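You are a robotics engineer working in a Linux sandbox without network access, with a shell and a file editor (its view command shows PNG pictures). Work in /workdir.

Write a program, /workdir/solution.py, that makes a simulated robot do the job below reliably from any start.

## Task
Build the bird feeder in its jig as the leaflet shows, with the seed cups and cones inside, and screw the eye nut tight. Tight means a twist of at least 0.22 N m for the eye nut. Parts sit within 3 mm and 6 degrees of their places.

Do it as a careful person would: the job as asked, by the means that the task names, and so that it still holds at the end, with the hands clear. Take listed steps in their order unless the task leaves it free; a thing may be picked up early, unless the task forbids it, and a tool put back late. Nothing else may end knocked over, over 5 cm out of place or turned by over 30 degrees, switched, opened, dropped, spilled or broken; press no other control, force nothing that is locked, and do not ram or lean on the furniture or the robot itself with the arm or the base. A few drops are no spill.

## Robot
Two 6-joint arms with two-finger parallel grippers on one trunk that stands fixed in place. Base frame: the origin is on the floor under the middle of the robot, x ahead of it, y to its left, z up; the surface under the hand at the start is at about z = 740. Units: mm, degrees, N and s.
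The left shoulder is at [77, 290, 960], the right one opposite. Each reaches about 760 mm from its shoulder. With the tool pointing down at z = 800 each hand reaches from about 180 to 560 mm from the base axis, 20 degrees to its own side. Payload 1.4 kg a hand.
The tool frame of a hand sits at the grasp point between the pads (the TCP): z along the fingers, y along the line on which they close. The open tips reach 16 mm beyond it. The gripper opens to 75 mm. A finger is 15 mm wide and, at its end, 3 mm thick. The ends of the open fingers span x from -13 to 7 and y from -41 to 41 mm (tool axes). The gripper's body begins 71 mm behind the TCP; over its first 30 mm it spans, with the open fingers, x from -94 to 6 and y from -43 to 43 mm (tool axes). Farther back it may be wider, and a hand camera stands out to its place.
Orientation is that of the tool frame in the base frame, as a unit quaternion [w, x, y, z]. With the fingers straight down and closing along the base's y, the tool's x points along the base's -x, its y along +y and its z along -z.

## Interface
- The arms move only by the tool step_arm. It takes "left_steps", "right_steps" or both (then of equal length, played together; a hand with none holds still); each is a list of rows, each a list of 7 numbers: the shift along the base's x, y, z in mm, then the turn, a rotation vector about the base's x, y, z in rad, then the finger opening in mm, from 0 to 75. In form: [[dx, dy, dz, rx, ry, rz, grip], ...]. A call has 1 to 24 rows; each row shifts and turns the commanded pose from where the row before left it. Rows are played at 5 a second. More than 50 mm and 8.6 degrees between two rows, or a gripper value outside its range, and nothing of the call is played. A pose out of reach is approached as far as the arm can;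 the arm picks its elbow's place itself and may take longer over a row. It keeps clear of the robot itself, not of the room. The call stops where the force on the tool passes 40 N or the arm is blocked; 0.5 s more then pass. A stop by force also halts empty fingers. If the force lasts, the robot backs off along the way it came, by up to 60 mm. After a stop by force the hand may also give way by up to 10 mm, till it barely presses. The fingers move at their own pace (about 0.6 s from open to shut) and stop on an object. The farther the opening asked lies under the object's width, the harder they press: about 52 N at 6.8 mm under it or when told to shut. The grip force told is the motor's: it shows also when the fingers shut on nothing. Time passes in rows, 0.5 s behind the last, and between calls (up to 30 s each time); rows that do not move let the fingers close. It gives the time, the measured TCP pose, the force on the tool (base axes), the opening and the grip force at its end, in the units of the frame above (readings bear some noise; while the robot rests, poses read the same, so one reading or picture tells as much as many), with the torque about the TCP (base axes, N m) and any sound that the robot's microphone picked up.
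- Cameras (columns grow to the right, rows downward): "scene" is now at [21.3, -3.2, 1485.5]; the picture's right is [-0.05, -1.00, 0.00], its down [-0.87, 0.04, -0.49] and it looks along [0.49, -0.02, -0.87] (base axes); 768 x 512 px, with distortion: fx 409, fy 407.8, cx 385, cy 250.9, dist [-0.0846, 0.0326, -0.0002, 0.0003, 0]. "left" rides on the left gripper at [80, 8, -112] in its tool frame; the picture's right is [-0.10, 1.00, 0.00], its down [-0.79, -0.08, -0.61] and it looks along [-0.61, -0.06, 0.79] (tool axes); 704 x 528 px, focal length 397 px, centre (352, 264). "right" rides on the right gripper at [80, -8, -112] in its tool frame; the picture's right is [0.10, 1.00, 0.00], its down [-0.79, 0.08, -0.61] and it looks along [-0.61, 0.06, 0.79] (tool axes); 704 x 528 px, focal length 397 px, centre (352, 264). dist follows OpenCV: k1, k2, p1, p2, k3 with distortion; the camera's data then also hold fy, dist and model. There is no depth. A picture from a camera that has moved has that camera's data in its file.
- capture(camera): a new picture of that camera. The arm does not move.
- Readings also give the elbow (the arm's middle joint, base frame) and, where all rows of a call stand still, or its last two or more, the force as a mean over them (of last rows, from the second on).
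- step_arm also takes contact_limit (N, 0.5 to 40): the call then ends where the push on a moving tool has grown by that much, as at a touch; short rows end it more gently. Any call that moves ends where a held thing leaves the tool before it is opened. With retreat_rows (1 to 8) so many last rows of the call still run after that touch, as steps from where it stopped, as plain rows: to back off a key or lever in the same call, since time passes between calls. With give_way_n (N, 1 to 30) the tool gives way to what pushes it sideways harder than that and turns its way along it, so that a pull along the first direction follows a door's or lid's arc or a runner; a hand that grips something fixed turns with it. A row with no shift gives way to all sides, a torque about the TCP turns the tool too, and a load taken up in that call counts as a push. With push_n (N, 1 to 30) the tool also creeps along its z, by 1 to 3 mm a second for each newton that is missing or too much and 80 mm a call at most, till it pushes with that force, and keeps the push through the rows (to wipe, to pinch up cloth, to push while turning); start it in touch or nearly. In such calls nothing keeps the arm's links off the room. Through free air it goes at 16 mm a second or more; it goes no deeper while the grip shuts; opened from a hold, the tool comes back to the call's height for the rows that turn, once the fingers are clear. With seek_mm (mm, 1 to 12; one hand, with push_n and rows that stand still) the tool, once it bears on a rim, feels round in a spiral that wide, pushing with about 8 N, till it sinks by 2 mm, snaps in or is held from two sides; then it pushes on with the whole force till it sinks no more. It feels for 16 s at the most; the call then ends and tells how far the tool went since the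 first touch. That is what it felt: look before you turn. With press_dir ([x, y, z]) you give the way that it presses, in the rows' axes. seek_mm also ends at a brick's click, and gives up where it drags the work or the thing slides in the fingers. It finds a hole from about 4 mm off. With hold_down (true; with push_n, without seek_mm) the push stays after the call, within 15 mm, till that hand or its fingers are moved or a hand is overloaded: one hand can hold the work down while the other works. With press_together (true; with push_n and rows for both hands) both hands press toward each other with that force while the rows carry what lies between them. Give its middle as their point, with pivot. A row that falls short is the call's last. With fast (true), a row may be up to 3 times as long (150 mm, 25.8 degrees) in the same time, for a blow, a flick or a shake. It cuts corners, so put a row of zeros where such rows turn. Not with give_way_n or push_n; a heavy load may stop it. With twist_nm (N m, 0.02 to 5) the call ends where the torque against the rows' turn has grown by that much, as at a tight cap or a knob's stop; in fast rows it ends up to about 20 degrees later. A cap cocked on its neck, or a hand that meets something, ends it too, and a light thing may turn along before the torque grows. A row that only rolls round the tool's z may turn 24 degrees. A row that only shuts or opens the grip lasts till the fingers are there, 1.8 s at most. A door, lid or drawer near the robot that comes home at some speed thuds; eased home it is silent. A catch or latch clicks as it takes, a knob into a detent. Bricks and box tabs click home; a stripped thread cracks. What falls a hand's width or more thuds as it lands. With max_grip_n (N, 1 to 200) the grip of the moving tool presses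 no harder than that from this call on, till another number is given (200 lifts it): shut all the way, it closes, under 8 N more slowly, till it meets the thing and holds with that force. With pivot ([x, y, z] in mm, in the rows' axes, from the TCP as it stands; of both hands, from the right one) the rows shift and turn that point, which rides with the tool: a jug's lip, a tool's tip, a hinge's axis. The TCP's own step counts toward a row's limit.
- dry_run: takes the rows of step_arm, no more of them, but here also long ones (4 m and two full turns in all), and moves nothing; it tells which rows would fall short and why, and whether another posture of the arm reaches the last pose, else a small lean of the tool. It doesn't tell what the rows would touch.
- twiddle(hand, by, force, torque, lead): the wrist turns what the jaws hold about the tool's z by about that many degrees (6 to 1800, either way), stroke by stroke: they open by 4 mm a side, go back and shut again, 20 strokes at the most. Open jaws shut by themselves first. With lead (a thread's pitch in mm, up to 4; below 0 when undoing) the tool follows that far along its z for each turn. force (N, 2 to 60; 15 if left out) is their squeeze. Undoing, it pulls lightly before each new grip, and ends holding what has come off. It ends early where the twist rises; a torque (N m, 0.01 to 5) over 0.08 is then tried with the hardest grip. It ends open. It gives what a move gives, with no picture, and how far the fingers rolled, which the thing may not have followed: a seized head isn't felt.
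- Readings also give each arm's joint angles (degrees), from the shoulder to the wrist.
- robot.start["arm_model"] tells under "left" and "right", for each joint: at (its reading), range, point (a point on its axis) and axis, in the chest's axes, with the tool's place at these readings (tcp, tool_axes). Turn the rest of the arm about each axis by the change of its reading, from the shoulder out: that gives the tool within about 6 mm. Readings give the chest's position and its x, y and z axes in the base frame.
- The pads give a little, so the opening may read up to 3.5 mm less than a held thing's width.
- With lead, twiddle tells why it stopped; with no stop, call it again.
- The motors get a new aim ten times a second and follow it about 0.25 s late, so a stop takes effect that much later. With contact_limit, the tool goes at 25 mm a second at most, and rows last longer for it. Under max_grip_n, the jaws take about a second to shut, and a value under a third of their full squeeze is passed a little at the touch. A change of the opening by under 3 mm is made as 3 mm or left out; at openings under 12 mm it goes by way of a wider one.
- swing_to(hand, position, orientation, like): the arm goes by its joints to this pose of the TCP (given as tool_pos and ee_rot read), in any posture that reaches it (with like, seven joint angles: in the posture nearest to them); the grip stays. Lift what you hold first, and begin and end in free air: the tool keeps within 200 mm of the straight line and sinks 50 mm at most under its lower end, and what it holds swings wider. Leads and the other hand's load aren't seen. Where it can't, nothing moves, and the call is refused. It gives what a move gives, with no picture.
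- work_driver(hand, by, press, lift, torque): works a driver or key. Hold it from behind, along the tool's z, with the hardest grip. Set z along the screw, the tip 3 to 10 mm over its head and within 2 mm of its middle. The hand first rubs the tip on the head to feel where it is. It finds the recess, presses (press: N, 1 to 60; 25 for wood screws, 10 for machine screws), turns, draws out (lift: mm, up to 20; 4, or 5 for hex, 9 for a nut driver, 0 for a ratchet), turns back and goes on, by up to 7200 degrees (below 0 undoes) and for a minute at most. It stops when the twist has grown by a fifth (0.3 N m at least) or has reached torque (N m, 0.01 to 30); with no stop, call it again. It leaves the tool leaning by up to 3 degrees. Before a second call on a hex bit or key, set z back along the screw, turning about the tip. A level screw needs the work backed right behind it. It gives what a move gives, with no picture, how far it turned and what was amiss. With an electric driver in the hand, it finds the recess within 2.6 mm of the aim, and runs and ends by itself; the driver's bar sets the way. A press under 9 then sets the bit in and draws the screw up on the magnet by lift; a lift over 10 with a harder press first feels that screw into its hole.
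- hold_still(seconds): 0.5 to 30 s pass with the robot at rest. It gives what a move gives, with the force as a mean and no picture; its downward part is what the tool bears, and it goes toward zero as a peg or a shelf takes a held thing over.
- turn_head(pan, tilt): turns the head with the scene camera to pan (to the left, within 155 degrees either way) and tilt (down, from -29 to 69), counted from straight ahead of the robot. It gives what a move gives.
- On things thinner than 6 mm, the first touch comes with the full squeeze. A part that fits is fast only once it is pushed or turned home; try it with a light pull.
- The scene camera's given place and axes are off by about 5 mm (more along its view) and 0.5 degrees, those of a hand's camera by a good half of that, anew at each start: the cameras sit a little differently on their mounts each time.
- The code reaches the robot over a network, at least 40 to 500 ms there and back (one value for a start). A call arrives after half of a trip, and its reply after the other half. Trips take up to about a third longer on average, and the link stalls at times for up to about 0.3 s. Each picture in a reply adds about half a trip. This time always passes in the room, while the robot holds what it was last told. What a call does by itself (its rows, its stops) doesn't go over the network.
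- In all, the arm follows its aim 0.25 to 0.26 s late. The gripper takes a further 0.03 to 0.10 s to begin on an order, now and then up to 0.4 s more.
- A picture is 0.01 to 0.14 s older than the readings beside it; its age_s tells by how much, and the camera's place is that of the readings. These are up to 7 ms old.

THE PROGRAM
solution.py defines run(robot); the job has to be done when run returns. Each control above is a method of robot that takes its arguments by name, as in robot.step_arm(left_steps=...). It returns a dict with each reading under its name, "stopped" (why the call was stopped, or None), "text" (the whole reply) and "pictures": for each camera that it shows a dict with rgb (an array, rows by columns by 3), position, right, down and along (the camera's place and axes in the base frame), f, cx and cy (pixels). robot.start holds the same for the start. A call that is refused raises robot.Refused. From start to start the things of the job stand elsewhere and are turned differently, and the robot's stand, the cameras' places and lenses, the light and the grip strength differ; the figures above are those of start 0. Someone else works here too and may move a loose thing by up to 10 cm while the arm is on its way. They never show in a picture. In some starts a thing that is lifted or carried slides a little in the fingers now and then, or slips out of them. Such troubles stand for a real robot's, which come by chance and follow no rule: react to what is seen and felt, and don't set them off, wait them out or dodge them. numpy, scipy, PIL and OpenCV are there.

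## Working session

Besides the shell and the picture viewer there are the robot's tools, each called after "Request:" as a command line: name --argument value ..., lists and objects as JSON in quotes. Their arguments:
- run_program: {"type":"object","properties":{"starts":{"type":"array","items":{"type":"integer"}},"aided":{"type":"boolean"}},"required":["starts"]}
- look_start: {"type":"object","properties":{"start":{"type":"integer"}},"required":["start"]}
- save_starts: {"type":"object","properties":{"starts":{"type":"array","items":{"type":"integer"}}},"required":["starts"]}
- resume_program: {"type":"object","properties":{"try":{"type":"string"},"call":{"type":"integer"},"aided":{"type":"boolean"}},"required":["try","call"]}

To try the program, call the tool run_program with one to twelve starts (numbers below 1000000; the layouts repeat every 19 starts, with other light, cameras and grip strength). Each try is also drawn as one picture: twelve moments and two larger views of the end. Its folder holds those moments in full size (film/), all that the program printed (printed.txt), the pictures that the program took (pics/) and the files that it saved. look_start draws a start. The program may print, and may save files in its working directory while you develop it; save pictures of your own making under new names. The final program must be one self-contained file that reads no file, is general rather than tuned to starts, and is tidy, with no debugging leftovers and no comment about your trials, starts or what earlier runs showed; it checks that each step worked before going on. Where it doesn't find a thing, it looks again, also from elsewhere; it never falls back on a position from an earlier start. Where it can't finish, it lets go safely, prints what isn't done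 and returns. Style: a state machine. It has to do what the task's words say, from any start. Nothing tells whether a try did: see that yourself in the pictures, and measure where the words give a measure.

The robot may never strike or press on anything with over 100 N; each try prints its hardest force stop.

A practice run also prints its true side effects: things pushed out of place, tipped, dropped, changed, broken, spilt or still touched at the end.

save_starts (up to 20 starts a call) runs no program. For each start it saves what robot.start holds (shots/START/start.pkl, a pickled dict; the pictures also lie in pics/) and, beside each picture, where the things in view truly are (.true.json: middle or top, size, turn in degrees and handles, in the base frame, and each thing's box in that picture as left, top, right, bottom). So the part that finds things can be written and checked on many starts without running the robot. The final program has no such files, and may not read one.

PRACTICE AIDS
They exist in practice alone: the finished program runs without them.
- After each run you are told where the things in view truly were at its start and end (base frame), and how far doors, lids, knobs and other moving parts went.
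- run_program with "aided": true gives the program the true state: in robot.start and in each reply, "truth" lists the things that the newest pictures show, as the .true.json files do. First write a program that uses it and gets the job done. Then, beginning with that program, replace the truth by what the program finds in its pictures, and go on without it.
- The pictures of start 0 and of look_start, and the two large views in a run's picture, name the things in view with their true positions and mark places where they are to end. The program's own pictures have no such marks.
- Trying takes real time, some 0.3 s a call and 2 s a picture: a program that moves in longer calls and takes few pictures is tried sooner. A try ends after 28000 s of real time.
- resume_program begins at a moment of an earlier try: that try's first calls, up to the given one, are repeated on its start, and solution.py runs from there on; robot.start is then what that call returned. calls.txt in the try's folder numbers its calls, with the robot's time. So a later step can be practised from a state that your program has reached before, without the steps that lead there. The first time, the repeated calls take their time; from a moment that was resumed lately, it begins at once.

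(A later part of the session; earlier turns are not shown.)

```bash
cd /workdir; cat src/g_world.py src/h_plan.py src/i_hands.py
```

```text
# ---------------------------------------------------------------- what is known of the table

def turned_cov(pose, cov):
    axes = np.kron(np.eye(2), pose[:3, :3])
    return axes @ cov @ axes.T


class World:
    """The jig, the parts and the robot's surroundings, kept up to date by looking."""

    def __init__(self, robot, drive):
        self.robot, self.drive = robot, drive
        self.stand = Body(ROBOT_STAND, np.eye(4), traced=False)
        self.kit, self.fixtures, self.solids, self.parts = None, [], [self.stand], []
        self.missing, self.tints = list(LOOSE), {}

    def set_kit(self, kit):
        self.kit = kit
        self.fixtures = [Body(BASE, kit), Body(JIG_AND_RACKS, kit)]
        self.solids = [Body(MAT, kit), self.stand, Body(TABLE, kit, traced=False), Body(LEAFLET, kit, traced=False)]
        self.parts = [Part(kind.shape, kit @ pose, spread(0.5, 0.3), kind=kind, travel=travel) for kind, pose, travel in RACKED]

    def capture(self, camera):
        return View(self.robot.capture(camera=camera)["pictures"][camera])

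    def refresh(self):
        """Brings up to date what goes with the arms."""
        self.stand.pose = shift(*np.mean([arm.state[12:15] for arm in self.drive.arms], axis=0))
        for part in self.parts:
            if part.holder:
                part.pose = part.holder.pose @ part.in_hand

    def bodies(self):
        """All that shows in a picture or hides something in it."""
        self.refresh()
        grippers = [Body(gripper(round(arm.width), False), arm.pose, traced=False) for arm in self.drive.arms]
        return self.fixtures + self.solids[:2] + self.parts + grippers

    def room(self, arm=None, without=(), coming=()):
        """What the arm must keep clear of; with no arm named, all but the arms."""
        self.refresh()
        bodies = self.fixtures + [part for part in self.parts if part not in without and part.holder in (None, arm and self.drive.other(arm))]
        if arm is None:
            return Room(bodies, self.solids)
        other = self.drive.other(arm)
        return Room(bodies, self.solids, [points for pose in (other.pose, *coming) for points in arm_skin(other, pose, other.width)])

    def find_kit(self, view):
        """Finds the jig and its racks in the scene camera's picture; returns whether it did."""
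        height = TABLE_HEIGHT - TABLE_TOP
        self.set_kit(shift(450, 0, height))
        trace = Trace(view, self.fixtures + self.solids[:1] + self.parts, pitch=8)
        points = apply(inverse(self.kit), trace.points[::len(trace.points) // 300 + 1])
        bins = trace.bins()[::len(trace.points) // 300 + 1]
        places = np.array(list(itertools.product(range(280, 640, 7), range(-260, 260, 7), [height])), np.float32)
        guesses = []
        for yaw in range(-15, 16, 3):
            scores = view.edge_scores(places[:, None] + apply(turn(Z, yaw), points).astype(np.float32), bins, 2)
            guesses.append((scores.max(), shift(*places[scores.argmax()]) @ turn(Z, yaw)))
        self.set_kit(max(guesses, key=lambda guess: guess[0])[1])
        view.cov = spread(8, 1.5)
        bodies = self.fixtures + self.solids[:1] + self.parts
        support, _ = self.locate(view, bodies).support()
        kit = view.told @ inverse(view.pose) @ self.kit
        sight = kit[:3, 3] - view.told[:3, 3]
        kit = shift(*view.told[:3, 3] + sight * (height - view.told[2, 3]) / sight[2]) @ turn(Z, np.degrees(np.arctan2(kit[1, 0], kit[0, 0])))
        view.pose = kit @ inverse(self.kit) @ view.pose
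        self.set_kit(kit)
        return support > 0.2

    @staticmethod
    def locate(view, bodies, traced=None):
        """Moves the view till the picture fits the bodies."""
        priors, trace = {view: view.pose}, Trace(view, bodies, traced)
        view.pose = nudged(view.pose, -search([trace], bodies, view.pose[:3, 3], view.cov))
        adjust([Trace(view, bodies, traced)], [view], priors=priors)
        trace = Trace(view, bodies, traced)
        adjust([trace], [view], (1.4, 1, 0.8), priors=priors)
        return trace

    def scan(self, view, camera):
        """Makes a located picture ready to be searched; the mat tells the camera's colour cast."""
        bodies = self.bodies()
        points = apply(self.kit, np.array(list(itertools.product(range(-180, 140, 20), range(-400, 400, 20), [MAT_TOP + 0.5]))))
        points = points[in_sight(view.pose[:3, 3], points, bodies) & view.inside(view.project(points))]
        if len(points) > 40 or camera not in self.tints:
            self.tints[camera] = np.median(view.sample(tone_features(view), view.project(points)), 0) * np.float32((1, 1, 0))
        scan = Scan(view, self.tints[camera])
        scan.explain([Body(body.shape, body.pose, traced=body.traced) for body in bodies if body not in self.loose()])
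        return scan

    def loose(self):
        return [part for part in self.parts if not part.seat and not part.holder]

    def lose(self, part):
        self.parts.remove(part)
        self.missing.append(part.kind)

    def take_stock(self, scans, places, enough):
        """Drops the parts that the scans don't show where they were, and looks for the missing ones near the places."""
        for part in self.loose():
            views = [Trace(scan.view, scan.bodies + self.loose(), [part], 2).measure(3).support() for scan in scans]
            if max([share for share, count in views if count > 25], default=1) < 0.45:
                self.lose(part)
        scans = [scan.copy(self.loose()) for scan in scans]
        found = {}
        while self.missing:
            floor = Floor(self.kit, self.fixtures + [part for part in self.parts if not part.holder])
            found = {kind: found.get(kind) or best_guess(scans, floor, kind, places) for kind in self.missing}
            score, part = found.pop(max(found, key=lambda kind: found[kind][0]))
            if score < enough:
                break
            part.score = score
            self.missing.remove(part.kind)
            self.parts.append(part)
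            for scan in scans:
                scan.explain([Body(part.shape, part.pose)])
            found = {kind: (score, other) for kind, (score, other) in found.items()
                     if part.shape.distance(apply(inverse(part.pose) @ other.pose, other.shape.skin)).min() > 5}

    def calibrate_mount(self, arm):
        """Finds how the hand's camera sits, from its view of the fingers at several openings."""
        views = []
        for opening in (75, 40, 14):
            self.drive.set_grip(arm, opening)
            views.append((self.capture(arm.hand), arm.width))
        arm.mount = fit_mount(views, nominal_mount(arm.hand))

    def look(self, arms, *focus):
        """Takes a picture with each of these hands' cameras, and corrects from them the arms and the parts in focus.

        Returns for each part how well the pictures bear it out.
        """
        views = {arm: self.capture(arm.hand) for arm in arms}
        for arm, view in views.items():
            arm.stands_at(view.told @ inverse(arm.told_mount))
        bodies, priors, ties = self.bodies(), {}, []
        landmarks = [body for body in bodies if body.traced and body not in focus and not getattr(body, "holder", None)]
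        for arm, view in views.items():
            view.pose, view.cov, _ = arm.camera()
            priors[view] = view.pose
            trace = Trace(view, bodies, landmarks)
            if len(trace.owner) > 60:
                view.pose = nudged(view.pose, -search([trace], landmarks, view.pose[:3, 3], 1.5 * view.cov, 600))
                adjust([Trace(view, bodies, landmarks)], [view], (2, 1.4, 1), priors=priors)
        for part in focus:
            if part.holder:
                view, relative = views[part.holder], inverse(part.holder.mount) @ part.in_hand
                part.pose, part.cov, doubt = view.pose @ relative, None, turned_cov(part.holder.pose, part.play)
                ties.append((view, part, relative, doubt))
            else:
                priors[part] = part.pose
                doubt = part.cov + (0 if len(trace.owner) > 60 else lever(part.pose[:3, 3] - view.pose[:3, 3]) @ view.cov @ lever(part.pose[:3, 3] - view.pose[:3, 3]).T)
            traces = [Trace(view, bodies, [part], 2) for view in views.values()]
            part.pose = nudged(part.pose, search(traces, [part], part.pose[:3, 3], doubt))
        for widths in ((2, 1.4, 1), (1.2, 1, 0.8, 0.8)):
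            traces = [Trace(view, bodies, traced, pitch) for view in views.values() for traced, pitch in ((landmarks, 4), (focus, 2))]
            covs = adjust(traces, [*views.values(), *focus], widths, ties, priors)
        for arm, view in views.items():
            arm.learn(view.pose, covs[view])
        supports = []
        for part in focus:
            shares, counts = np.array([trace.support([part]) for trace in traces]).T
            supports.append(shares @ counts / max(counts.sum(), 20))
            part.cov = covs[part] + spread(0.3, 0.2)
            if part.holder:
                part.in_hand = part.holder.mount @ inverse(views[part.holder].pose) @ part.pose
        self.last = views, traces
        return supports


def finger_edges(opening):
    """Points on those edges of the fingers that the hand's own camera sees."""
    z, back, front, inner, outer = np.array(FINGER).T
    lines = [(a, b, int(1.2 * (a[2] - b[2])) + 1) for x, y in ((front, outer), (back, inner))
             for a, b in itertools.pairwise(np.c_[x, y + opening / 2, z])]
    lines.append((*[np.array([front[0], opening / 2 + y, z[0]]) for y in (0.7, 2.0)], 9))
    place = np.vstack([np.linspace(a, b, count, endpoint=False) for a, b, count in lines])
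    tangent = np.vstack([np.tile(unit(b - a), (count, 1)) for a, b, count in lines])
    return *[np.vstack([points, points * (1, -1, 1)]) for points in (place, tangent)], np.zeros(2 * len(place), int)


def fit_mount(views, mount):
    """The camera's pose in the tool frame that fits these pairs of view and opening."""
    tool, traces, fits = Body(None, np.eye(4), spread(2.8, 0.07)), [], []
    for view, opening in views:
        view.pose = mount
        traces.append(Trace(view, [tool], edges=finger_edges(opening)))
    for start in [search(traces, [tool], np.zeros(3), 1.5 * tool.cov) for _ in range(4)]:
        tool.pose = nudged(np.eye(4), start)
        for widths in ((3, 2, 1.4, 1), (1.4, 1, 1, 0.8, 0.8)):
            adjust(traces, [tool], widths, priors={tool: np.eye(4)})
        fits.append((sum(trace.support()[0] for trace in traces), tool.pose))
    return inverse(max(fits, key=lambda fit: fit[0])[1]) @ mount


# ---------------------------------------------------------------- planning

FREE = 14.0
CELL = 16.0


class Room:
    """All that a hand must keep clear of: small things as points, large ones as solids."""

    def __init__(self, bodies, solids, extra=()):
        self.solids = [(solid.shape, inverse(solid.pose)) for solid in solids]
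        self.points = np.vstack([apply(body.pose, body.shape.skin) for body in bodies] + list(extra))
        index = (self.points / CELL).round().astype(int)
        _, first, self.cell_of = np.unique(index @ (1, 1 << 10, 1 << 20), return_index=True, return_inverse=True)
        self.cells = index[first] * CELL
        self.tree = cKDTree(self.cells)

    def clear_of(self, shape, pose):
        """How far the shape at this pose is from everything, up to FREE."""
        back, reach = inverse(pose), FREE + 0.87 * CELL
        near = np.linalg.norm(self.cells - apply(pose, shape.centre), axis=1) < shape.radius + reach
        near[near] = shape.distance(apply(back, self.cells[near])) < reach
        nearest = shape.distance(apply(back, self.points[near[self.cell_of]])).min(initial=FREE) if near.any() else FREE
        own = apply(pose, shape.wire)
        return min([nearest] + [solid.distance(apply(place, own)).min() for solid, place in self.solids])

    def clearance(self, arm, pose, opening, load=None):
        """The room left round an arm with its tool at this pose; load is (shape, pose in the tool)."""
        q = arm.joints(pose)
        if slack(q) < 0:
            return -np.inf
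        nearest = self.clear_of(gripper(round(opening)), pose)
        if load is not None and nearest > 0:
            nearest = min(nearest, self.clear_of(load[0], pose @ load[1]))
        if nearest > 0:
            centres = ball_centres(arm.hand, q + arm.offsets)
            room = np.min([self.tree.query(centres)[0] - CELL / 2]
                          + [solid.distance(apply(place, centres)) for solid, place in self.solids], axis=0)
            nearest = min(nearest, (room - BALL_RADII)[2:].min())
        return nearest

    def way_out(self, arm, pose, directions, opening, load=None, need=0.5):
        """The first straight way from the pose into free room: its end and the least clearance on it."""
        start = self.clearance(arm, pose, opening, load)
        for direction in directions if start >= need else ():
            least = start
            for distance in (6, 13, 21, 30, 40, 52, 66, 82, 100, 120):
                end = moved(pose, unit(direction) * distance)
                clear = self.clearance(arm, end, opening, load)
                least = min(least, clear)
                if clear < max(need, min(start - 1, 3)):
                    break
                if clear >= FREE and distance > 20:
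                    return end, least
        return None


@dataclass
class Hold:
    """A way to hold a part at one place, with the straight ways to it for the empty and the loaded hand."""
    arm: object
    grasp: np.ndarray
    width: float
    part: np.ndarray
    opening: float
    empty_out: np.ndarray
    loaded_out: np.ndarray
    cost: float

    @property
    def pose(self):
        return self.part @ self.grasp


class Spot:
    """A place where a part is taken or put. The part leaves it against the way, and is free after the travel."""

    def __init__(self, room, kind, poses, way, travel, gaps, stops=(0,), grasps=None):
        self.room, self.kind, self.way, self.travel, self.gaps = room, kind, way, travel, gaps
        self.grasps = grasps or kind.grasps
        self.poses = np.array([moved(pose, -way * stop) for stop in stops for pose in poses])
        self.stops = np.repeat(stops, len(poses))
        self.bounds, self.holds = {}, {}

    def bound(self, arm):
        """For each grasp and pose, the least that its hold can cost."""
        if arm not in self.bounds:
            tools = self.poses[None] @ self.grasps[0][:, None]
            lifted = tools.copy()
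            lifted[..., :3, 3] += np.outer(self.stops - self.travel - 15, self.way)
            room = np.minimum(slack(arm.joints(tools)), slack(arm.joints(lifted)))
            lean = np.degrees(np.arccos(-tools[..., 2, 2].clip(-1, 1)))
            cost = 3 * np.exp(-room / 8) + (lean / 45) ** 2 + (self.stops > 0) * 2 + 0.05 * self.stops
            self.bounds[arm] = np.where((room >= 0) & (lean < 110), cost, np.inf)
        return self.bounds[arm]

    def check(self, arm, index):
        """Works out the cheapest hold of this grasp that is still in doubt."""
        bounds = self.bound(arm)[index]
        choice = bounds.argmin()
        hold = self.try_hold(arm, self.grasps[0][index], self.grasps[1][index], choice)
        if hold is not None:
            hold.cost += bounds[choice]
            if (arm, index) not in self.holds or hold.cost < self.holds[arm, index].cost:
                self.holds[arm, index] = hold
        bounds[choice] = np.inf

    def least(self, arm, index):
        """The least cost for this grasp, and its hold if that is settled."""
        bound, hold = self.bound(arm)[index].min(), self.holds.get((arm, index))
        return (hold.cost, hold) if hold is not None and hold.cost <= bound + 0.5 else (bound, None)

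    def try_hold(self, arm, grasp, width, choice):
        part, room = self.poses[choice], self.room
        pose, travel = part @ grasp, self.travel - self.stops[choice] + 4
        if room.clearance(arm, pose, width + 2 * self.gaps[-1]) < 0.5:
            return None
        least = min(room.clearance(arm, moved(pose, -self.way * step), width)
                    for step in np.linspace(0, travel, int(travel / 12) + 2))
        back, home = -pose[:3, 2], unit((arm_base(arm.hand) - pose[:3, 3]) * (1, 1, 0))
        loaded = least >= 0.5 and room.way_out(
            arm, moved(pose, -self.way * travel), (Z - self.way, Z, Z + home, Z + back, back, *(Z + 2 * s * X for s in SIGNS)),
            width, (self.kind.shape, inverse(grasp)), 0.2)
        if not loaded:
            return None
        beside = RoomWith(room, self.kind.shape, part)
        for rank, gap_ in enumerate(self.gaps):
            opening = min(width + 2 * gap_, 75)
            empty = beside.way_out(arm, pose, (back, back + Z, Z, -self.way), opening)
            if empty:
                tight = min(least, room.clearance(arm, pose, opening))
                return Hold(arm, grasp, width, part, opening, empty[0], loaded[0], 0.7 * rank + 3 * np.exp(-tight / 2.5))
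        return None


class RoomWith(Room):
    """A room with one more part in it."""

    def __init__(self, room, shape, pose):
        self.__dict__.update(room.__dict__)
        self.part = apply(pose, shape.skin)

    def clear_of(self, shape, pose):
        return min(super().clear_of(shape, pose), shape.distance(apply(inverse(pose), self.part)).min())


def best_transfer(arms, source, target, limit=20.0):
    """The cheapest pair of holds that takes a part from one spot to another in one hand, or None."""
    own = source.grasps[2]
    queue = [(cost, k, index) for k, arm in enumerate(arms)
             for index, cost in enumerate(own + source.bound(arm).min(1) + target.bound(arm).min(1)) if cost < limit]
    queue += [(own[index], arms.index(arm), index) for arm, index in {**source.holds, **target.holds} if arm in arms]
    heapq.heapify(queue)
    while queue:
        _, k, index = heapq.heappop(queue)
        (first, taken), (second, put) = source.least(arms[k], index), target.least(arms[k], index)
        cost = own[index] + first + second
        if cost >= limit:
            continue
        if not queue or cost <= queue[0][0] + 0.2:
            if taken and put:
                return cost, taken, put
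            (source if put else target).check(arms[k], index)
        heapq.heappush(queue, (cost, k, index))
    return None


def arm_skin(arm, pose, opening):
    """Points that stand a little out from the arm with its tool at this pose."""
    centres = ball_centres(arm.hand, arm.joints(pose) + arm.offsets)
    balls = centres[:, None] + SPHERE * (BALL_RADII[:, None, None] + 15)
    hand = apply(pose, gripper(round(opening)).skin)
    return [balls.reshape(-1, 3), hand, (hand[::12, None] + 15 * SPHERE[:12]).reshape(-1, 3)]


def passable(room, arm, start, end, opening, load):
    """Whether the arm keeps clear on the straight line between two postures."""
    count = int((abs(end - start) @ (9, 9, 7, 5, 4, 2.5)) / 22) + 2
    shares = np.linspace(0, 1, count)
    ends = [min(room.clearance(arm, arm.pose_at(q), opening, load) - 2, FREE - 4) for q in (start, end)]
    need = np.minimum(np.minimum(ends[0] + 3 * np.arange(count), ends[1] + 3 * np.arange(count)[::-1]), FREE - 4)
    order = np.argsort((np.arange(count) * 0.618 + 0.5) % 1)
    return all(room.clearance(arm, arm.pose_at(start + shares[k] * (end - start)), opening, load) >= need[k] for k in order)


def route(room, arm, goal, opening, load=None):
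    """Postures that lead the arm from where it is to the goal posture without touching anything, or None."""
    nodes = [arm.q, goal]

    def raised(q, height):
        pose = arm.pose_at(q)
        home = unit((arm_base(arm.hand) - pose[:3, 3]) * (1, 1, 0))
        return [arm.joints(moved(pose, height * (Z + share * home))) for share in (0, 0.8)] + [q - (0, height / 8, 0, 0, 0, 0)]

    known = {}
    for heights, strays in (((), 0), ((40, 90, 160), 6), ((25, 220), 30)):
        fresh = [q for end in nodes[:2] for height in heights for q in raised(end, height)]
        fresh += [nodes[0] + RNG.random(6) * (goal - nodes[0]) + RNG.normal((0, -18, -10, 0, 0, 0), (10, 12, 15, 15, 12, 25))
                  for _ in range(strays)]
        nodes += [q for q in fresh if room.clearance(arm, arm.pose_at(q), opening, load) >= FREE]
        table = np.array(nodes)
        lengths = np.linalg.norm((table[:, None] - table) * (1, 1, 1, 0.6, 0.6, 0.5), axis=2) + 6
        for _ in range(120):
            for pair, good in known.items():
                lengths[pair] = lengths[pair[::-1]] = lengths[pair] if good else np.inf
            before = dijkstra(lengths, indices=1, return_predecessors=True)[1]
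            if before[0] < 0:
                break
            path = [0]
            while path[-1] != 1:
                path.append(before[path[-1]])
            for pair in zip(path, path[1:]):
                if pair not in known:
                    known[pair] = passable(room, arm, nodes[pair[0]], nodes[pair[1]], opening, load)
                if not known[pair]:
                    break
            else:
                return [nodes[k] for k in path[1:]]
    return None


def viewpoints(arm, target, distances=(230, 280), rises=(15, 30, 45, 60, 80)):
    """Tool poses within reach from which the hand's camera sees the target above the fingers."""
    place = arm.mount[:3, 3]
    aim = frame(place, rotation(np.radians(-19) * Y))
    poses = np.array([shift(*target) @ turn(Z, azimuth) for azimuth in range(0, 360, 20)])[:, None] @ np.array(
        [turn(Y, 90 + rise) @ turn(Z, roll) @ shift(z=-distance) @ inverse(aim)
         for rise in rises for roll in range(-135, 181, 45) for distance in distances])
    return poses[slack(arm.joints(poses)) > 4]


# ---------------------------------------------------------------- the hands' moves

class Trouble(Exception):
    """A move could not be made, or did not end as it should."""


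def aim_metric(tool, point, sizes, axes=np.eye(3)):
    """Weighs a twist of the tool by what it does at the point; sizes are the mm and degrees that may pass, along the axes."""
    weights = 1 / np.r_[sizes[:3], np.radians(sizes[3:])]
    return (weights[:, None] * np.kron(np.eye(2), axes.T)) @ lever(point - tool[:3, 3])


class Hands:
    """Moves that keep clear of what the world holds."""

    def __init__(self, drive, world):
        self.drive, self.world = drive, world

    def load(self, arm):
        return next(((part.shape, part.in_hand) for part in self.world.parts if part.holder is arm), None)

    def try_go(self, arm, pose):
        room, load, goal = self.world.room(arm), self.load(arm), arm.joints(pose)
        if room.clearance(arm, pose, arm.width, load) < 2:
            return False
        postures = route(room, arm, goal, arm.width, load)
        if postures is not None and self.drive.sweep(arm, postures)["stopped"]:
            raise Trouble("the arm was stopped on its way")
        return postures is not None

    def park(self, arm):
        pose = frame((280, -450 * SIDE[arm.hand], 1010), np.diag([-1.0, 1.0, -1.0]))
        return gap(arm.pose, pose)[0] < 20 or self.try_go(arm, pose)

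    def go(self, arm, pose, *coming):
        """Brings the tool to the pose; the other arm makes room for that and for the poses that are to come."""
        other = self.drive.other(arm)
        crowded = Room([], [], arm_skin(other, other.pose, other.width))
        if min(crowded.clearance(arm, goal, 75, self.load(arm)) for goal in (pose, *coming)) < FREE or not self.try_go(arm, pose):
            self.park(other)
            if not self.try_go(arm, pose):
                raise Trouble("no way was found for the arm")

    def watch(self, arm, points, side, ignore=(), coming=(), **span):
        """Puts the hand where its camera sees most of the points, best along the side; returns whether it is there."""
        target = points.mean(0)
        poses = np.vstack([viewpoints(arm, target, **span), arm.pose[None]])
        cameras, q = poses @ arm.mount, arm.joints(poses)
        sight = target - cameras[:, :3, 3]
        bound = (1.5 * (1 - abs(unit(sight) @ side)) ** 2 + np.linalg.norm(sight, axis=1) / 200 + np.exp(-slack(q) / 8)
                 + np.linalg.norm(q - arm.q, axis=1) / 300 + RNG.random(len(q)) * 0.1)
        bound[-1] -= 0.4
        room = self.world.room(arm, coming=coming)
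        hiders = [body for body in self.world.bodies()[:-2] if body not in ignore]
        other = self.drive.other(arm)
        hiders.append(Body(gripper(round(other.width)), coming[-1] if coming else other.pose))
        costs = np.full(len(poses), np.inf)
        for k in np.argsort(bound):
            if bound[k] > costs.min() or np.isfinite(costs).sum() > 60:
                break
            if room.clearance(arm, poses[k], arm.width) >= FREE:
                local = apply(inverse(cameras[k]), points)
                seen = in_sight(cameras[k, :3, 3], points, hiders + [Body(gripper(round(arm.width), False), poses[k])])
                seen &= (abs(local[:, :2]) < local[:, 2:] * (0.85, 0.63)).all(1)
                costs[k] = bound[k] - 2 * np.log(seen.mean() + 1e-3)
        return any(k == len(poses) - 1 or self.try_go(arm, poses[k]) for k in np.argsort(costs)[:3] if costs[k] < 9)
```

```bash
cd /workdir; cat dev/hook.py dev/x4.py dev/x6.py dev/all.py dev/viz.py dev/mk.sh dev/t19.py dev/t22.py dev/t23.py
```

```text
# ---- development only
import pickle, time, traceback
np.set_printoptions(precision=2, suppress=True, linewidth=220)
LOG = {'calls': [], 'looks': []}
class Rec:
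    def __init__(s, robot): s._r = robot; s.start = robot.start; s.Refused = robot.Refused; s.n = 0; s.last = robot.start
    def __getattr__(s, name):
        def f(**k):
            r = getattr(s._r, name)(**k); s.n += 1
            if 'left_tool_pos' in r: s.last = r
            LOG['calls'].append((s.n, name, k, {a: b for a, b in r.items() if a != 'pictures'}))
            if r.get('stopped'): print('   [%d] stopped:' % s.n, r['stopped'])
            elif 'out of reach' in r.get('text', ''): print('   [%d] OUT OF REACH' % s.n)
            return r
        return f
_capture = World.capture
def capture(self, camera):
    v = _capture(self, camera); v.n = self.robot.n; v.camera = camera; return v
World.capture = capture
_look = World.look
def look(self, arms, *focus):
    before = {a: a.camera() for a in arms}; pre = [p.holder.pose @ p.in_hand if p.holder else p.pose for p in focus]; t = time.process_time()
    out = _look(self, arms, *focus); views, traces = self.last
    txt = ''
    for k, (a, v) in enumerate(views.items()):
        e = twist_between(before[a][0], v.pose); su = traces[2 * k].support()
        txt += ' %s#%d d%.1f/%.2f s%.2f(%d)' % (a.hand[0], v.n, np.linalg.norm(e[:3]), np.degrees(np.linalg.norm(e[3:])), su[0], su[1])
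    for p, b, s in zip(focus, pre, out):
        txt += ' | %s %s s%.2f' % (p.kind.name, twist_between(b, p.pose) * [1, 1, 1, 57.3, 57.3, 57.3], s)
    print('   look' + txt, '%.1fs' % (time.process_time() - t))
    LOG['looks'].append(dict(views=[(v.n, v.camera, v.pose) for v in views.values()], kit=self.kit,
        parts=[(p.kind.name, p.pose, p in focus) for p in self.parts], arms={a.hand: (a.q, a.pose, a.width, a.mount, a.state.copy()) for a in self.drive.arms},
        before={a.hand: before[a][:2] for a in arms}))
    return out
World.look = look
def dump(): pickle.dump(LOG, open('log.pkl', 'wb'))
def run(robot):
    try: main(Rec(robot))
    except Exception: print(traceback.format_exc())
    dump()
KINDS = {k.name: k for k in (PERCH, CUP, CONE, GABLE, RAIL, BEAM, SLAT, BOARD, BEAD, NUT)}
SEATS = [s for step in LEAFLET_STEPS for s in step]
def snapshot(w):
    return pickle.dumps(dict(n=w.robot.n, kit=w.kit, arms=[dict(a.__dict__) for a in w.drive.arms], extra=getattr(w, 'tints', None),
        parts=[dict(p.__dict__, shape=None, kind=p.kind.name, seat=p.seat and SEATS.index(p.seat), holder=p.holder and p.holder.hand) if not p.seat else
               dict(p.__dict__, shape=None, kind=p.kind.name, seat=SEATS.index(p.seat) + 1, holder=p.holder and p.holder.hand) for p in w.parts]))
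def restore(w, blob):
    S = pickle.loads(blob); w.set_kit(S['kit']); w.robot.n = S['n']; w.tints = S['extra']
    for a, d in zip(w.drive.arms, S['arms']): a.__dict__.update(d)
    w.parts = []
    for d in S['parts']:
        k = KINDS[d['kind']]; p = Part(k.shape, d['pose']); p.__dict__.update(d, shape=k.shape, kind=k, seat=d['seat'] and SEATS[d['seat'] - 1], holder=d['holder'] and w.drive.arms[HANDS.index(d['holder'])]); w.parts.append(p)
LOG['snaps'] = {}
_go = Hands.go
def go(self, *a, **k):
    LOG['snaps'][self.world.robot.n] = snapshot(self.world); return _go(self, *a, **k)
Hands.go = go
def axes_along(way):
    first = unit(np.cross(Y, way))
    return np.array([first, np.cross(way, first), way]).T
def show(tag, arm, goal):
    print('   %s err' % tag, twist_between(goal, arm.pose) * [1,1,1,57.3,57.3,57.3], 'F', arm.force, 'w', arm.width)
def take(h, part, hold):
    d, w, arm = h.drive, h.world, hold.arm
    grasp, back = inverse(part.pose) @ hold.pose, hold.empty_out[:3, 3] - hold.pose[:3, 3]
    h.go(arm, hold.empty_out, hold.pose)
    d.set_grip(arm, hold.opening)
    part.cov = part.cov + spread(1, 0.5)
    print('  support', w.look([arm], part))
    goal = part.pose @ grasp
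    r = d.line(arm, moved(goal, back), moved(goal, unit(back) * 4), pace=5, contact_limit=12); show('near', arm, goal)
    w.look([arm], part); goal = part.pose @ grasp
    r = d.line(arm, goal, pace=2, contact_limit=10); show('at', arm, goal)
    print('   trim', d.trim(arm, goal, aim_metric(goal, goal[:3, 3], (2, 1.3, 1.5, 2, 3, 2), goal[:3, :3]))); show('trimmed', arm, goal)
    before = inverse(arm.pose) @ part.pose
    d.set_grip(arm, 0, max_grip_n=part.kind.squeeze); show('closed', arm, goal)
    tw = twist_between(inverse(grasp), inverse(arm.pose) @ part.pose)
    pivot = lever(-inverse(grasp)[:3, 3]) @ tw * (1, 0, 1, 0, 1, 0)
    part.holder, part.in_hand = arm, nudged(np.eye(4), pivot) @ inverse(grasp)
    part.play = lever(part.in_hand[:3, 3]) @ np.diag(np.r_[2, .5, 2, np.radians([1, 3, 1])] ** 2) @ lever(part.in_hand[:3, 3]).T
    up = moved(arm.pose, Z * (part.travel + 4))
    r = d.line(arm, up, moved(arm.pose, hold.loaded_out[:3, 3] - hold.pose[:3, 3]), pace=5); show('lifted', arm, goal)
    w.look([arm], part)
def fit(h, part, seat, hold):
    d, w, arm = h.drive, h.world, hold.arm
    other = d.other(arm); way = w.kit[:3, :3] @ seat.way
    tgt = Spot(w.room(), part.kind, [w.kit @ seat.pose @ s for s in part.kind.twins], way, seat.travel, (4, 2), sorted({0, seat.travel - seat.led}), [inverse(part.in_hand)[None], [hold.width], np.zeros(1)])
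    hold = best_transfer([arm], tgt, tgt)[2]
    target = moved(hold.part, way * ((w.kit @ seat.pose)[:3, 3] - hold.part[:3, 3]) @ way * 1) if False else moved(hold.part, way * (((w.kit @ seat.pose)[:3, 3] - hold.part[:3, 3]) @ way))
    stop = np.linalg.norm(target[:3, 3] - hold.part[:3, 3])
    tool = lambda short: moved(target, -way * short) @ inverse(part.in_hand)
    out = moved(tool(stop), hold.loaded_out[:3, 3] - hold.pose[:3, 3])
    h.go(arm, out, hold.pose)
    corners = apply(target, part.shape.corners)
    nose = target[:3, 3] + way * ((corners - target[:3, 3]) @ way).max()
    pts = apply(moved(target, -way * (seat.travel + 3)), part.shape.skin[::5])
    print('  watch', h.watch(other, pts, unit(np.cross(way, (arm.pose @ arm.mount)[:3, 3] - nose)), [part], (tool(stop), tool(seat.travel + 3))))
    w.look([arm, other], part)
    d.line(arm, tool(seat.travel + 4), pace=5, contact_limit=12)
    reach = {'perch': 8, 'gable': 20}.get(part.kind.name, 78 if part.shape.radius > 50 else 3)
    for k in range(3):
        w.look([arm, other], part)
        goal = tool(seat.travel + 2.5); metric = aim_metric(goal, nose - way * (seat.travel + 2.5), (.9, .9, 2, 1.5, 1.5, min(np.degrees(.6 / reach), 3)), axes_along(way))
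        e = metric @ twist_between(arm.pose, goal); print('   hover', e)
        if np.linalg.norm(e) < 1.2: break
        print('   trim', d.trim(arm, goal, metric))
    def where(tag, r):
        w.refresh(); e = lever(nose - target[:3, 3]) @ twist_between(target, part.pose)
        print('   %s' % tag, np.r_[axes_along(way).T @ e[:3], axes_along(way).T @ e[3:] * 57.3], 'F', arm.force, r['time_s'], '|', r['text'][:r['text'].find('time_s')][-400:].replace('\n', ' '))
        return -e[:3] @ way
    r = d.line(arm, tool(stop - 1), pace=2, contact_limit=8); short = where('down', r)
    if short > stop + 1.5:
        r = d.step(arm, np.zeros((4, 6)), push_n=12, seek_mm=3, press_dir=[*map(float, way)]); arm.lag *= 0; short = where('seek', r)
    w.look([arm, other], part); where('seen', r)
    if stop == 0:
        r = d.step(arm, np.zeros((8, 6)), push_n=18, press_dir=[*map(float, way)]); arm.lag *= 0; short = where('push', r)
        w.look([arm, other], part); where('seen', r)
    w.refresh(); part.holder = None; at = arm.pose
    d.set_grip(arm, hold.opening); show('opened', arm, at)
    d.line(arm, moved(at, hold.empty_out[:3, 3] - hold.pose[:3, 3]), pace=5)
    part.cov = spread(1.5, 1.5); w.look([arm, other], part); where('END', r)
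    part.seat = seat; d.set_grip(arm, 14)
def do(h, seat):
    d, w = h.drive, h.world; t = time.process_time()
    for part in w.parts:
        if part.kind is seat.kind and not part.seat:
            room = w.room(None, [part]); k = part.kind
            src = Spot(room, k, [part.pose @ s for s in k.twins], -Z, part.travel, (9, 6, 4))
            tgt = Spot(room, k, [w.kit @ seat.pose @ s for s in k.twins], w.kit[:3, :3] @ seat.way, seat.travel, (4, 2), sorted({0, seat.travel - seat.led}))
            plan = best_transfer(d.arms, src, tgt)
            if plan: break
    else: print('NO PLAN', seat.kind.name); return
    c, a, b = plan
    print('== %s %s call %d cost %.1f %s grasp %s z %s -> %s (%.1fs)' % (k.name, seat.pose[:3, 3], w.robot.n, c, a.arm.hand, a.grasp[:3, 3], a.pose[:3, 2], b.pose[:3, 2], time.process_time() - t))
    take(h, part, a); fit(h, part, seat, b)
def begin(robot):
    d=Drive(robot); w=World(robot,d); h=Hands(d,w)
    for a in d.arms: h.park(a)
    v=w.capture('scene'); print(w.find_kit(v),w.kit[:3,3])
    for a in d.arms: w.calibrate_mount(a)
    for a in d.arms:
        for x in (-110,100):
            if h.try_go(a,survey_pose(apply(w.kit,np.array([x,-SIDE[a.hand]*280,0])))): w.look([a])
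    return h
def survey_pose(target):
    x = 0.5 * target[0] + 110
    tilt = np.degrees(np.arctan2(target[0] - x + 95, 380)) - 20
    return shift(x, target[1], 980) @ turn(Y, 180 - tilt)
def main(robot):
    h = begin(robot)
    for seat in LEAFLET_STEPS[0][::3] + LEAFLET_STEPS[3][:1]: do(h, seat)
def survey_pose(target):
    x = 0.5 * target[0] + 110
    tilt = np.degrees(np.arctan2(target[0] - x + 95, 380)) - 20
    return shift(x, target[1], 980) @ turn(Y, 180 - tilt)
def scan_of(w,v):
    bodies=w.bodies(); p=apply(w.kit,np.array([[x,y,-29.5] for x in range(-180,140,20) for y in range(-400,400,20)]))
    ok=in_sight(v.pose[:3,3],p,bodies)&v.inside(v.project(p))
    s=Scan(v,np.median(v.sample(tone_features(v),v.project(p[ok])),0)*np.float32((1,1,0))); s.explain(bodies); return s
def main(robot):
    d=Drive(robot); w=World(robot,d); h=Hands(d,w)
    for a in d.arms: h.park(a)
    v=w.capture('scene'); print(w.find_kit(v),w.kit[:3,3]); LOG['scene']=(v.n,v.pose,w.kit); scans=[scan_of(w,v)]
    for a in d.arms: w.calibrate_mount(a)
    for a in d.arms:
        for x in (-110,100):
            if h.try_go(a,survey_pose(apply(w.kit,np.array([x,-SIDE[a.hand]*280,0])))): w.look([a]); scans.append(scan_of(w,w.last[0][a]))
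    places=apply(w.kit,np.array([[x,y,0] for x in range(-215,150,5) for y in range(-560,560,5)]))
    for kind in (BOARD,CONE,CONE,BEAM,CUP,CUP,NUT,BEAD):
        s,b=best_guess(scans,Floor(w.kit,w.fixtures+w.parts),kind,places); print(kind.name,round(s,1),b.pose[:3,3])
        w.parts.append(Part(kind.shape,b.pose,b.cov,False,kind=kind))
        for sc in scans: sc.explain([b])
    LOG['close']=[]
    for part in [w.parts[k] for k in (12,13,16,18,19)]:
        c=apply(part.pose,part.shape.centre); a=d.arms[int(c[1]<0)]; h.park(d.other(a))
        long=part.shape.radius>50
        P=viewpoints(a,c+(part.pose[:3,0]*np.sign(-part.pose[0,0])*70 if long else 0),(190,),(20,35,50,75)); room=w.room(a); dirs=[]
        P=np.array([p for p in P if room.clearance(a,p,14)>=FREE]); S=unit((P@a.mount)[:,:3,3]-c)
        for k in range(4):
            sc=(S[:,2] if k==0 else -np.max(S@np.array(dirs).T,axis=1)); i=sc.argmax(); dirs.append(S[i])
            if h.try_go(a,P[i]): w.look([a]); v=w.last[0][a]; LOG['close'].append((part.kind.name,part.pose,v.n,v.pose))
import glob as _g
for _f in sorted(_g.glob('/workdir/src/*.py')): exec(compile(open(_f).read(),_f,'exec'))
exec(open('/workdir/dev/viz.py').read())
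JS={0:(445,-75),2:(445,-75),1:(495,-25),3:(445,-25),9:(445,-25),11:(445,-25),16:(445,-25),4:(495,-125),8:(495,-125),14:(495,-125),5:(395,75),6:(445,75),18:(445,75),7:(395,-25),10:(395,25),17:(395,25),12:(445,-125),13:(495,25),15:(495,-75)}
import json,glob,pickle,time,os,sys
np.set_printoptions(precision=2, suppress=True, linewidth=200)
def load(f):
    c=json.load(open(f[:-4]+'.json')); c['rgb']=cv2.imread(f)[...,::-1]; return c
def overlay(view,bodies,s=2,crop=None,traced=None,pitch=2,label=None):
    tr=Trace(view,bodies,traced,pitch)
    x0,y0,x1,y1=crop or (0,0,*view.size)
    im=view.rgb[y0:y1,x0:x1,::-1]; im=(im/np.percentile(im,99.5)).clip(0,1)**.8*255
    im=cv2.resize(im.astype(np.uint8),None,fx=s,fy=s,interpolation=cv2.INTER_CUBIC)
    for p in tr.pixels:
        q=((p-(x0,y0)+.5)*s-.5).round().astype(int)
        if 0<=q[0]<im.shape[1] and 0<=q[1]<im.shape[0]: im[q[1],q[0]]=(255,255,0)
    if label: cv2.putText(im,label,(4,14),0,.5,(0,255,255),1)
    return im
def stack(ims,out='/workdir/pics/z.png',n=1):
    h=max(i.shape[0] for i in ims); w=max(i.shape[1] for i in ims)
    ims=[cv2.copyMakeBorder(i,0,(h-i.shape[0]) if n>1 else 0,0,w-i.shape[1],0) for i in ims]
    while len(ims)%n: ims.append(ims[0]*0)
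    cv2.imwrite(out,np.vstack([np.hstack(ims[i:i+n]) for i in range(0,len(ims),n)]))
def run_log(d):
    L=pickle.load(open(d+'/log.pkl','rb')); fs=sorted(f for f in glob.glob(d+'/pics/*.png') if not os.path.basename(f).startswith('000'))
    fs.sort(key=lambda f:int(os.path.basename(f).split('_')[0]))
    L['pic']=dict(zip([c[0] for c in L['calls'] if c[1]=='capture'],fs)); return L
#!/bin/bash
cd /workdir; cat "$@" > solution.py; python3 -c "
import runpy; g=runpy.run_path('solution.py'); assert 'run' in g; print('ok')"; python3 -m pyflakes solution.py 2>/dev/null | grep -i undefined; true
__name__='x'; exec(open('/workdir/dev/t20.py').read()); exec(open('/workdir/dev/sv.py').read())
ims=[]; OUT={}
for n in eval(sys.argv[1]):
    w,vs=survey(n); t=time.time(); scans=[]; txt=''
    for v in vs:
        for b in v.hiders: b.traced=False
        w.bodies=lambda: w.fixtures+w.solids[:1]+w.parts+v.hiders; scans.append(w.scan(v,v.name))
    places=apply(w.kit,np.array([[x,y,0] for x in range(-215,155,5) for y in range(-560,560,5)]))
    w.take_stock(scans,places,-9); found=sorted(w.parts[12:],key=lambda p:p.kind.name)
    if len(found)!=8: print('LOST',len(w.parts))
    for b in found:
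        kind,p,s=b.kind,b.pose,b.score
        txt+=' %s %.1f(%d,%d,%d|%d)'%(kind.name[-4:],s,*(apply(p,kind.shape.centre)-w.kit[:3,3]*(1,1,0)+(*JS[n%19],0)),np.degrees(np.arccos(p[2,2].clip(-1,1))))
        best=max(scans,key=lambda sc:len(Trace(sc.view,sc.bodies+[b],[b],2).owner))
        ims.append(crop(best.view,apply(p,kind.shape.centre),min(kind.shape.radius*1.15+4,110),150,[Body(b.shape,p)],6))
    print(n,txt,round(time.time()-t),flush=True); OUT[n]=[(b.kind.name,inverse(w.kit)@b.pose) for b in found]
stack(ims,sys.argv[2],8); pickle.dump(OUT,open(sys.argv[2][:-4]+'.pkl','wb'))
__name__='x'; exec(open('/workdir/dev/t20.py').read()); exec(open('/workdir/dev/sv.py').read())
def prep(n):
    w,vs=survey(n); scans=[]
    for v in vs:
        for b in v.hiders: b.traced=False
        w.bodies=lambda: w.fixtures+w.solids[:1]+w.parts+v.hiders; scans.append(w.scan(v,v.name).copy(w.parts))
    return w,scans
ims=[]
for n,k,px in ((19,4,(531-378,76)),(21,4,(1298-1134,104)),(24,3,(175,490-306)),(27,3,(1108-756,420-306)),(35,3,(195,752-612)),(32,3,(916-756,678-612))):
    w,scans=prep(n); v=scans[k].view; c=v.on_plane(np.array(px)/.9,750)[0]
    places=c+np.array([[x,y,0] for x in range(-16,17,2) for y in range(-16,17,2)]); fl=Floor(w.kit,w.fixtures+w.parts)
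    g=[guesses(scans,fl,NUT,r,places)[0] for r in NUT.rests]
    s,p=fitted(scans,NUT,g[1][1]); pts=apply(p.pose,NUT.template[-1]); F=v.sample(scans[k].features,v.project(pts))
    print(n,c-w.kit[:3,3],[round(x[0],2) for x in g],round(s,2),[round(float(sc.score(NUT,p.pose[None],1.2)[0]),2) for sc in scans],F.mean(0),F.std(0))
    ims.append(crop(v,c,35,250,[Body(p.shape,p.pose)]))
stack(ims,'pics/z.png',6)
exec(open('/workdir/dev/t22.py').read().split('ims=[]\nfor n,k')[0])
ims=[]
for n,k,px in ((19,4,(531-378,76)),(21,4,(1298-1134,104)),(24,3,(175,490-306)),(27,3,(1108-756,420-306)),(35,3,(195,752-612)),(32,3,(916-756,678-612))):
    w,scans=prep(n); v=scans[k].view; c=v.on_plane(np.array(px)/.9,755)[0]; fl=Floor(w.kit,w.fixtures+w.parts); t=time.time(); R=[]
    for ri,rest in enumerate(NUT.rests):
        for hd in range(0,360 if ri else 180,20):
            pose=fl.settle(NUT,rest,c[None],np.radians([hd]))[0]; b=Body(NUT.shape,pose,resting_doubt(NUT,pose))
            tr=[Trace(sc.view,sc.bodies+[b],[b],2) for sc in scans]; ctr=apply(pose,NUT.shape.centre)
            tw=search(tr,[b],ctr,np.diag(np.r_[5,5,1.5,.02,.02,.1]**2),400); b.pose=shift(*ctr)@nudged(np.eye(4),tw)@shift(*-ctr)@pose
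            adjust(tr,[b],(2,1.4,1,1))
            sh,cn=np.array([x.support() for x in tr]).T
            R.append((sh@cn/cn.sum(),sum(sc.score(NUT,b.pose[None],1.2)[0] for sc in scans),ri,hd,b.pose))
    R.sort(key=lambda r:-r[0]); print(n,' '.join('%.2f/%.2f(%d,%d)'%r[:4] for r in R[:6]),round(time.time()-t,1))
    ims.append(crop(v,c,35,250,[Body(NUT.shape,R[0][4])]))
stack(ims,'pics/z.png',6)
```

View /workdir/start0/pics/000_scene.png

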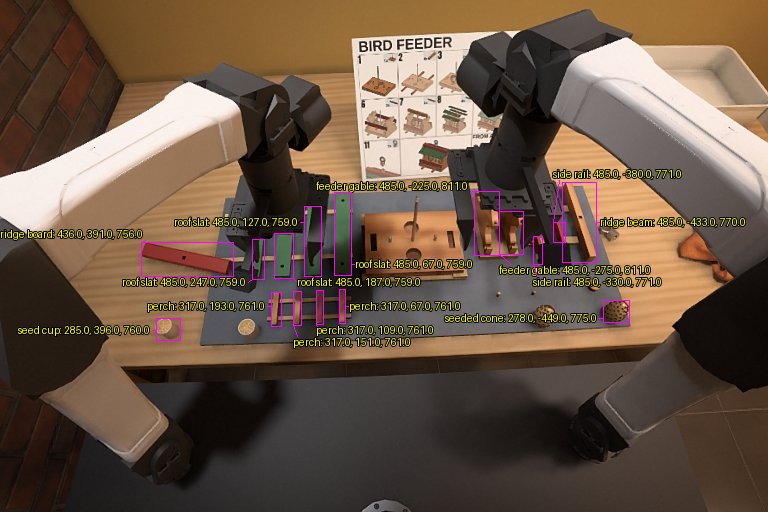

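```bash
cd /workdir; ls pics | head -80; cat dev/fake.py dev/p1.py dev/sv.py dev/t20.py dev/jl.py; ls runs/017_start41 runs/014_start41
```

```text
a.png
all0.png
all12.png
all18.png
all6.png
b.png
c.png
m.png
y.pkl
y.png
z.pkl
z.png
z_ard.png
z_cer.png
z_cup.png
z_nut.png
class Fake:
    class Refused(Exception): pass
    def __init__(s,n):
        s.start=pickle.load(open('/workdir/shots/%d/start.pkl'%n,'rb')); s.T={h:read_pose(s.start,h) for h in HANDS}; s.w={h:75. for h in HANDS}; s.t=0; s.n=0; s.min_width={h:0 for h in HANDS}
    def reply(s):
        r={'stopped':None,'text':'','time_s':s.t}
        for h in HANDS:
            r[h+'_tool_pos']=s.T[h][:3,3].copy(); r[h+'_ee_rot']=np.roll(Rotation.from_matrix(s.T[h][:3,:3]).as_quat(),1); r[h+'_grip_width']=s.w[h]; r[h+'_wrist_force']=[0,0,0]; r[h+'_moment']=[0,0,0]
        return r
    def step_arm(s,left_steps=(),right_steps=(),**k):
        s.n+=1
        for h,rows in zip(HANDS,(left_steps,right_steps)):
            assert len(rows)<=24
            for r in rows:
                r=np.array(r); assert np.linalg.norm(r[:3])<=50 and np.degrees(np.linalg.norm(r[3:6]))<=8.6,r
                s.T[h]=nudged(s.T[h],r[:6]); s.w[h]=max(r[6],s.min_width[h]); s.t+=.2
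                if slack(joints_for(h,s.T[h]))<-1: print('   FAKE: out of reach',joints_for(h,s.T[h]))
        s.t+=.6
        return s.reply()
    def turn_head(s,**k): return s.reply()
def fake_world(n):
    r=Fake(n); d=Drive(r); w=World(r,d); w.set_kit(shift(*JS[n%19],778)); return r,d,w,Hands(d,w)
exec(open('/workdir/dev/all.py').read())
class A:
    def __init__(s,h): s.hand=h; s.offsets=np.zeros(6)
    def joints(s,p): return joints_for(s.hand,p)
arms=[A(h) for h in HANDS]
t=time.time()
for k in (PERCH,CUP,CONE,GABLE,RAIL,BEAM,SLAT,BOARD,BEAD,NUT): print(k.name,len(k.grasps[0]),len(k.shape.skin),round(time.time()-t,1))
def desc(h,K):
    p=h.pose; q=h.arm.joints(p); return f"{h.arm.hand[0]} z{p[:3,2].round(2)} sl{slack(q):.0f} c{h.cost:.1f} op{h.opening-h.width:.0f}"
for J in eval(sys.argv[1]):
    K=shift(*J,778); print('=====',J)
    fixed=[Body(BASE,K),Body(JIG_AND_RACKS,K)]; solids=[Body(MAT,K),Body(TABLE,K),Body(LEAFLET,K),Body(ROBOT_STAND,np.eye(4))]
    parts=[(k,Body(k.shape,K@p),t) for k,p,t in RACKED]
    parts+=[(k,Body(k.shape,K@p),0) for k,p in((CUP,shift(-130,20,-30)),(CUP,shift(-130,400,-30)),(CONE,shift(-115,-100,-30)),(CONE,shift(-150,-200,-30)),(BEAM,shift(40,-358,-8)),(BOARD,shift(40,382,-22)),(BEAD,shift(-115,-260,-25)),(NUT,shift(-115,-350,-30)))]
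    done=set()
    for step in LEAFLET_STEPS:
        for seat in step:
            t=time.time(); best=None
            for k,b,tr in parts:
                if k is seat.kind and b not in done:
                    room=Room(fixed+[o for _,o,_ in parts if o is not b],solids)
                    src=Spot(room,k,[b.pose@s for s in k.twins],-Z,tr,(9,6,4))
                    tgt=Spot(room,k,[K@seat.pose@s for s in (ROUND if k is NUT else k.twins)],seat.way,seat.travel,(4,2),sorted({0,seat.travel-seat.led}))
                    r=best_transfer(arms,src,tgt)
                    if r and (best is None or r[0]<best[0][0]): best=(r,b)
                    last=b
                    if r: break
            if best:
                (c,a,p),b=best; g=a.grasp
                print(f"{seat.kind.name:12s}{seat.pose[:3,3].round()} c{c:.1f} g{g[:3,3].round()} | {desc(a,K)} | {desc(p,K)} stop {np.linalg.norm(p.part[:3,3]-(K@seat.pose)[:3,3]):.0f}  {time.time()-t:.1f}s")
            else:
                b=last; ok=[]
                for arm in arms:
                    r=best_transfer([arm],tgt,tgt); ok.append(r and desc(r[2],K)+str(r[2].grasp[:3,3].round()))
                print(f"{seat.kind.name:12s}{seat.pose[:3,3].round()} NONE {ok} {time.time()-t:.1f}s")
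            b.pose=K@seat.pose; done.add(b)
exec(open('/workdir/dev/all.py').read())
def survey(n):
    """world and located views of a survey run"""
    L=run_log('survey/%d'%n); sn,pose,kit=L['scene']
    class D: arms=[]
    w=World(None,D); w.set_kit(kit); views=[]
    v=View(load(L['pic'][sn])); v.pose=pose; v.name='scene'; v.hiders=[Body(ROBOT_STAND,np.eye(4))]; views.append(v)
    for k in L['looks']:
        (m,cam,p),=k['views']; v=View(load(L['pic'][m])); v.pose=p; v.name=cam
        v.hiders=[Body(ROBOT_STAND,np.eye(4))]+[Body(gripper(round(a[2]),False),a[1]) for a in k['arms'].values()]; views.append(v)
    return w,views
exec(open('/workdir/dev/all.py').read())
K={k.name:k for k in (PERCH, CUP, CONE, GABLE, RAIL, BEAM, SLAT, BOARD, BEAD, NUT)}
def closeups(run):
    L=run_log(run); out=[]
    for name,pose,n,vp in L['close']:
        v=View(load(L['pic'][n])); v.pose=vp; out.append((name,pose,v))
    return out
def crop(v,c,r,size=300,bodies=(),pitch=3):
    px=v.project(c).astype(int); r=min(int(r*v.focal[0]/np.linalg.norm(c-v.pose[:3,3])),255); x0,y0=np.clip(px-r,0,v.size-2*r)
    im=v.rgb[y0:y0+2*r,x0:x0+2*r,::-1]; im=((im/np.percentile(im,99.5)).clip(0,1)**.8*255).astype(np.uint8)
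    im=cv2.resize(im,(size,size),interpolation=cv2.INTER_CUBIC)
    if bodies:
        for p in Trace(v,list(bodies),[b for b in bodies if b.traced],pitch).pixels: cv2.circle(im,tuple((((p-(x0,y0)+.5)*size/2/r-.5)*16).round().astype(int)),16,(255,255,0),-1,cv2.LINE_AA,4)
    return im
if __name__=='__main__':
  ims=[]
  for run in ('runs/017_start41','runs/017_start45'):
    for name,pose,v in closeups(run):
        k=K[name]; c=apply(pose,k.shape.centre)
        if name=='ridge board': c=c+pose[:3,0]*np.sign(-pose[0,0])*80
        if 'start45' in run and name in('eye nut',): continue
        ims.append(crop(v,c,min(k.shape.radius*1.3,40),200))
  stack(ims,'pics/z.png',8)
# joint-level log: python3 dev/jl.py run first last
exec(open('/workdir/dev/all.py').read())
L=run_log(sys.argv[1]); a,b=int(sys.argv[2]),int(sys.argv[3]); prev=None; cmd={}
for n,name,k,r in L['calls']:
    if name!='step_arm': continue
    for h in HANDS:
        if h+'_steps' in k and prev and a<=n<=b:
            p0=read_pose(prev,h); c=p0
            for row in k[h+'_steps']: c=nudged(c,np.array(row[:6]))
            q0=joints_for(h,p0); print(n,h[0],len(k[h+'_steps']),'cmd',joints_for(h,c)-q0,'got',joints_for(h,read_pose(r,h))-q0,np.array(r[h+'_wrist_force']),{x:y for x,y in k.items() if 'steps' not in x},r['time_s'])
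    prev=r
runs/014_start41:
calls.txt
film
film.png
log.pkl
pics
printed.txt
solution.py

runs/017_start41:
calls.txt
film
film.png
log.pkl
pics
printed.txt
solution.py
```

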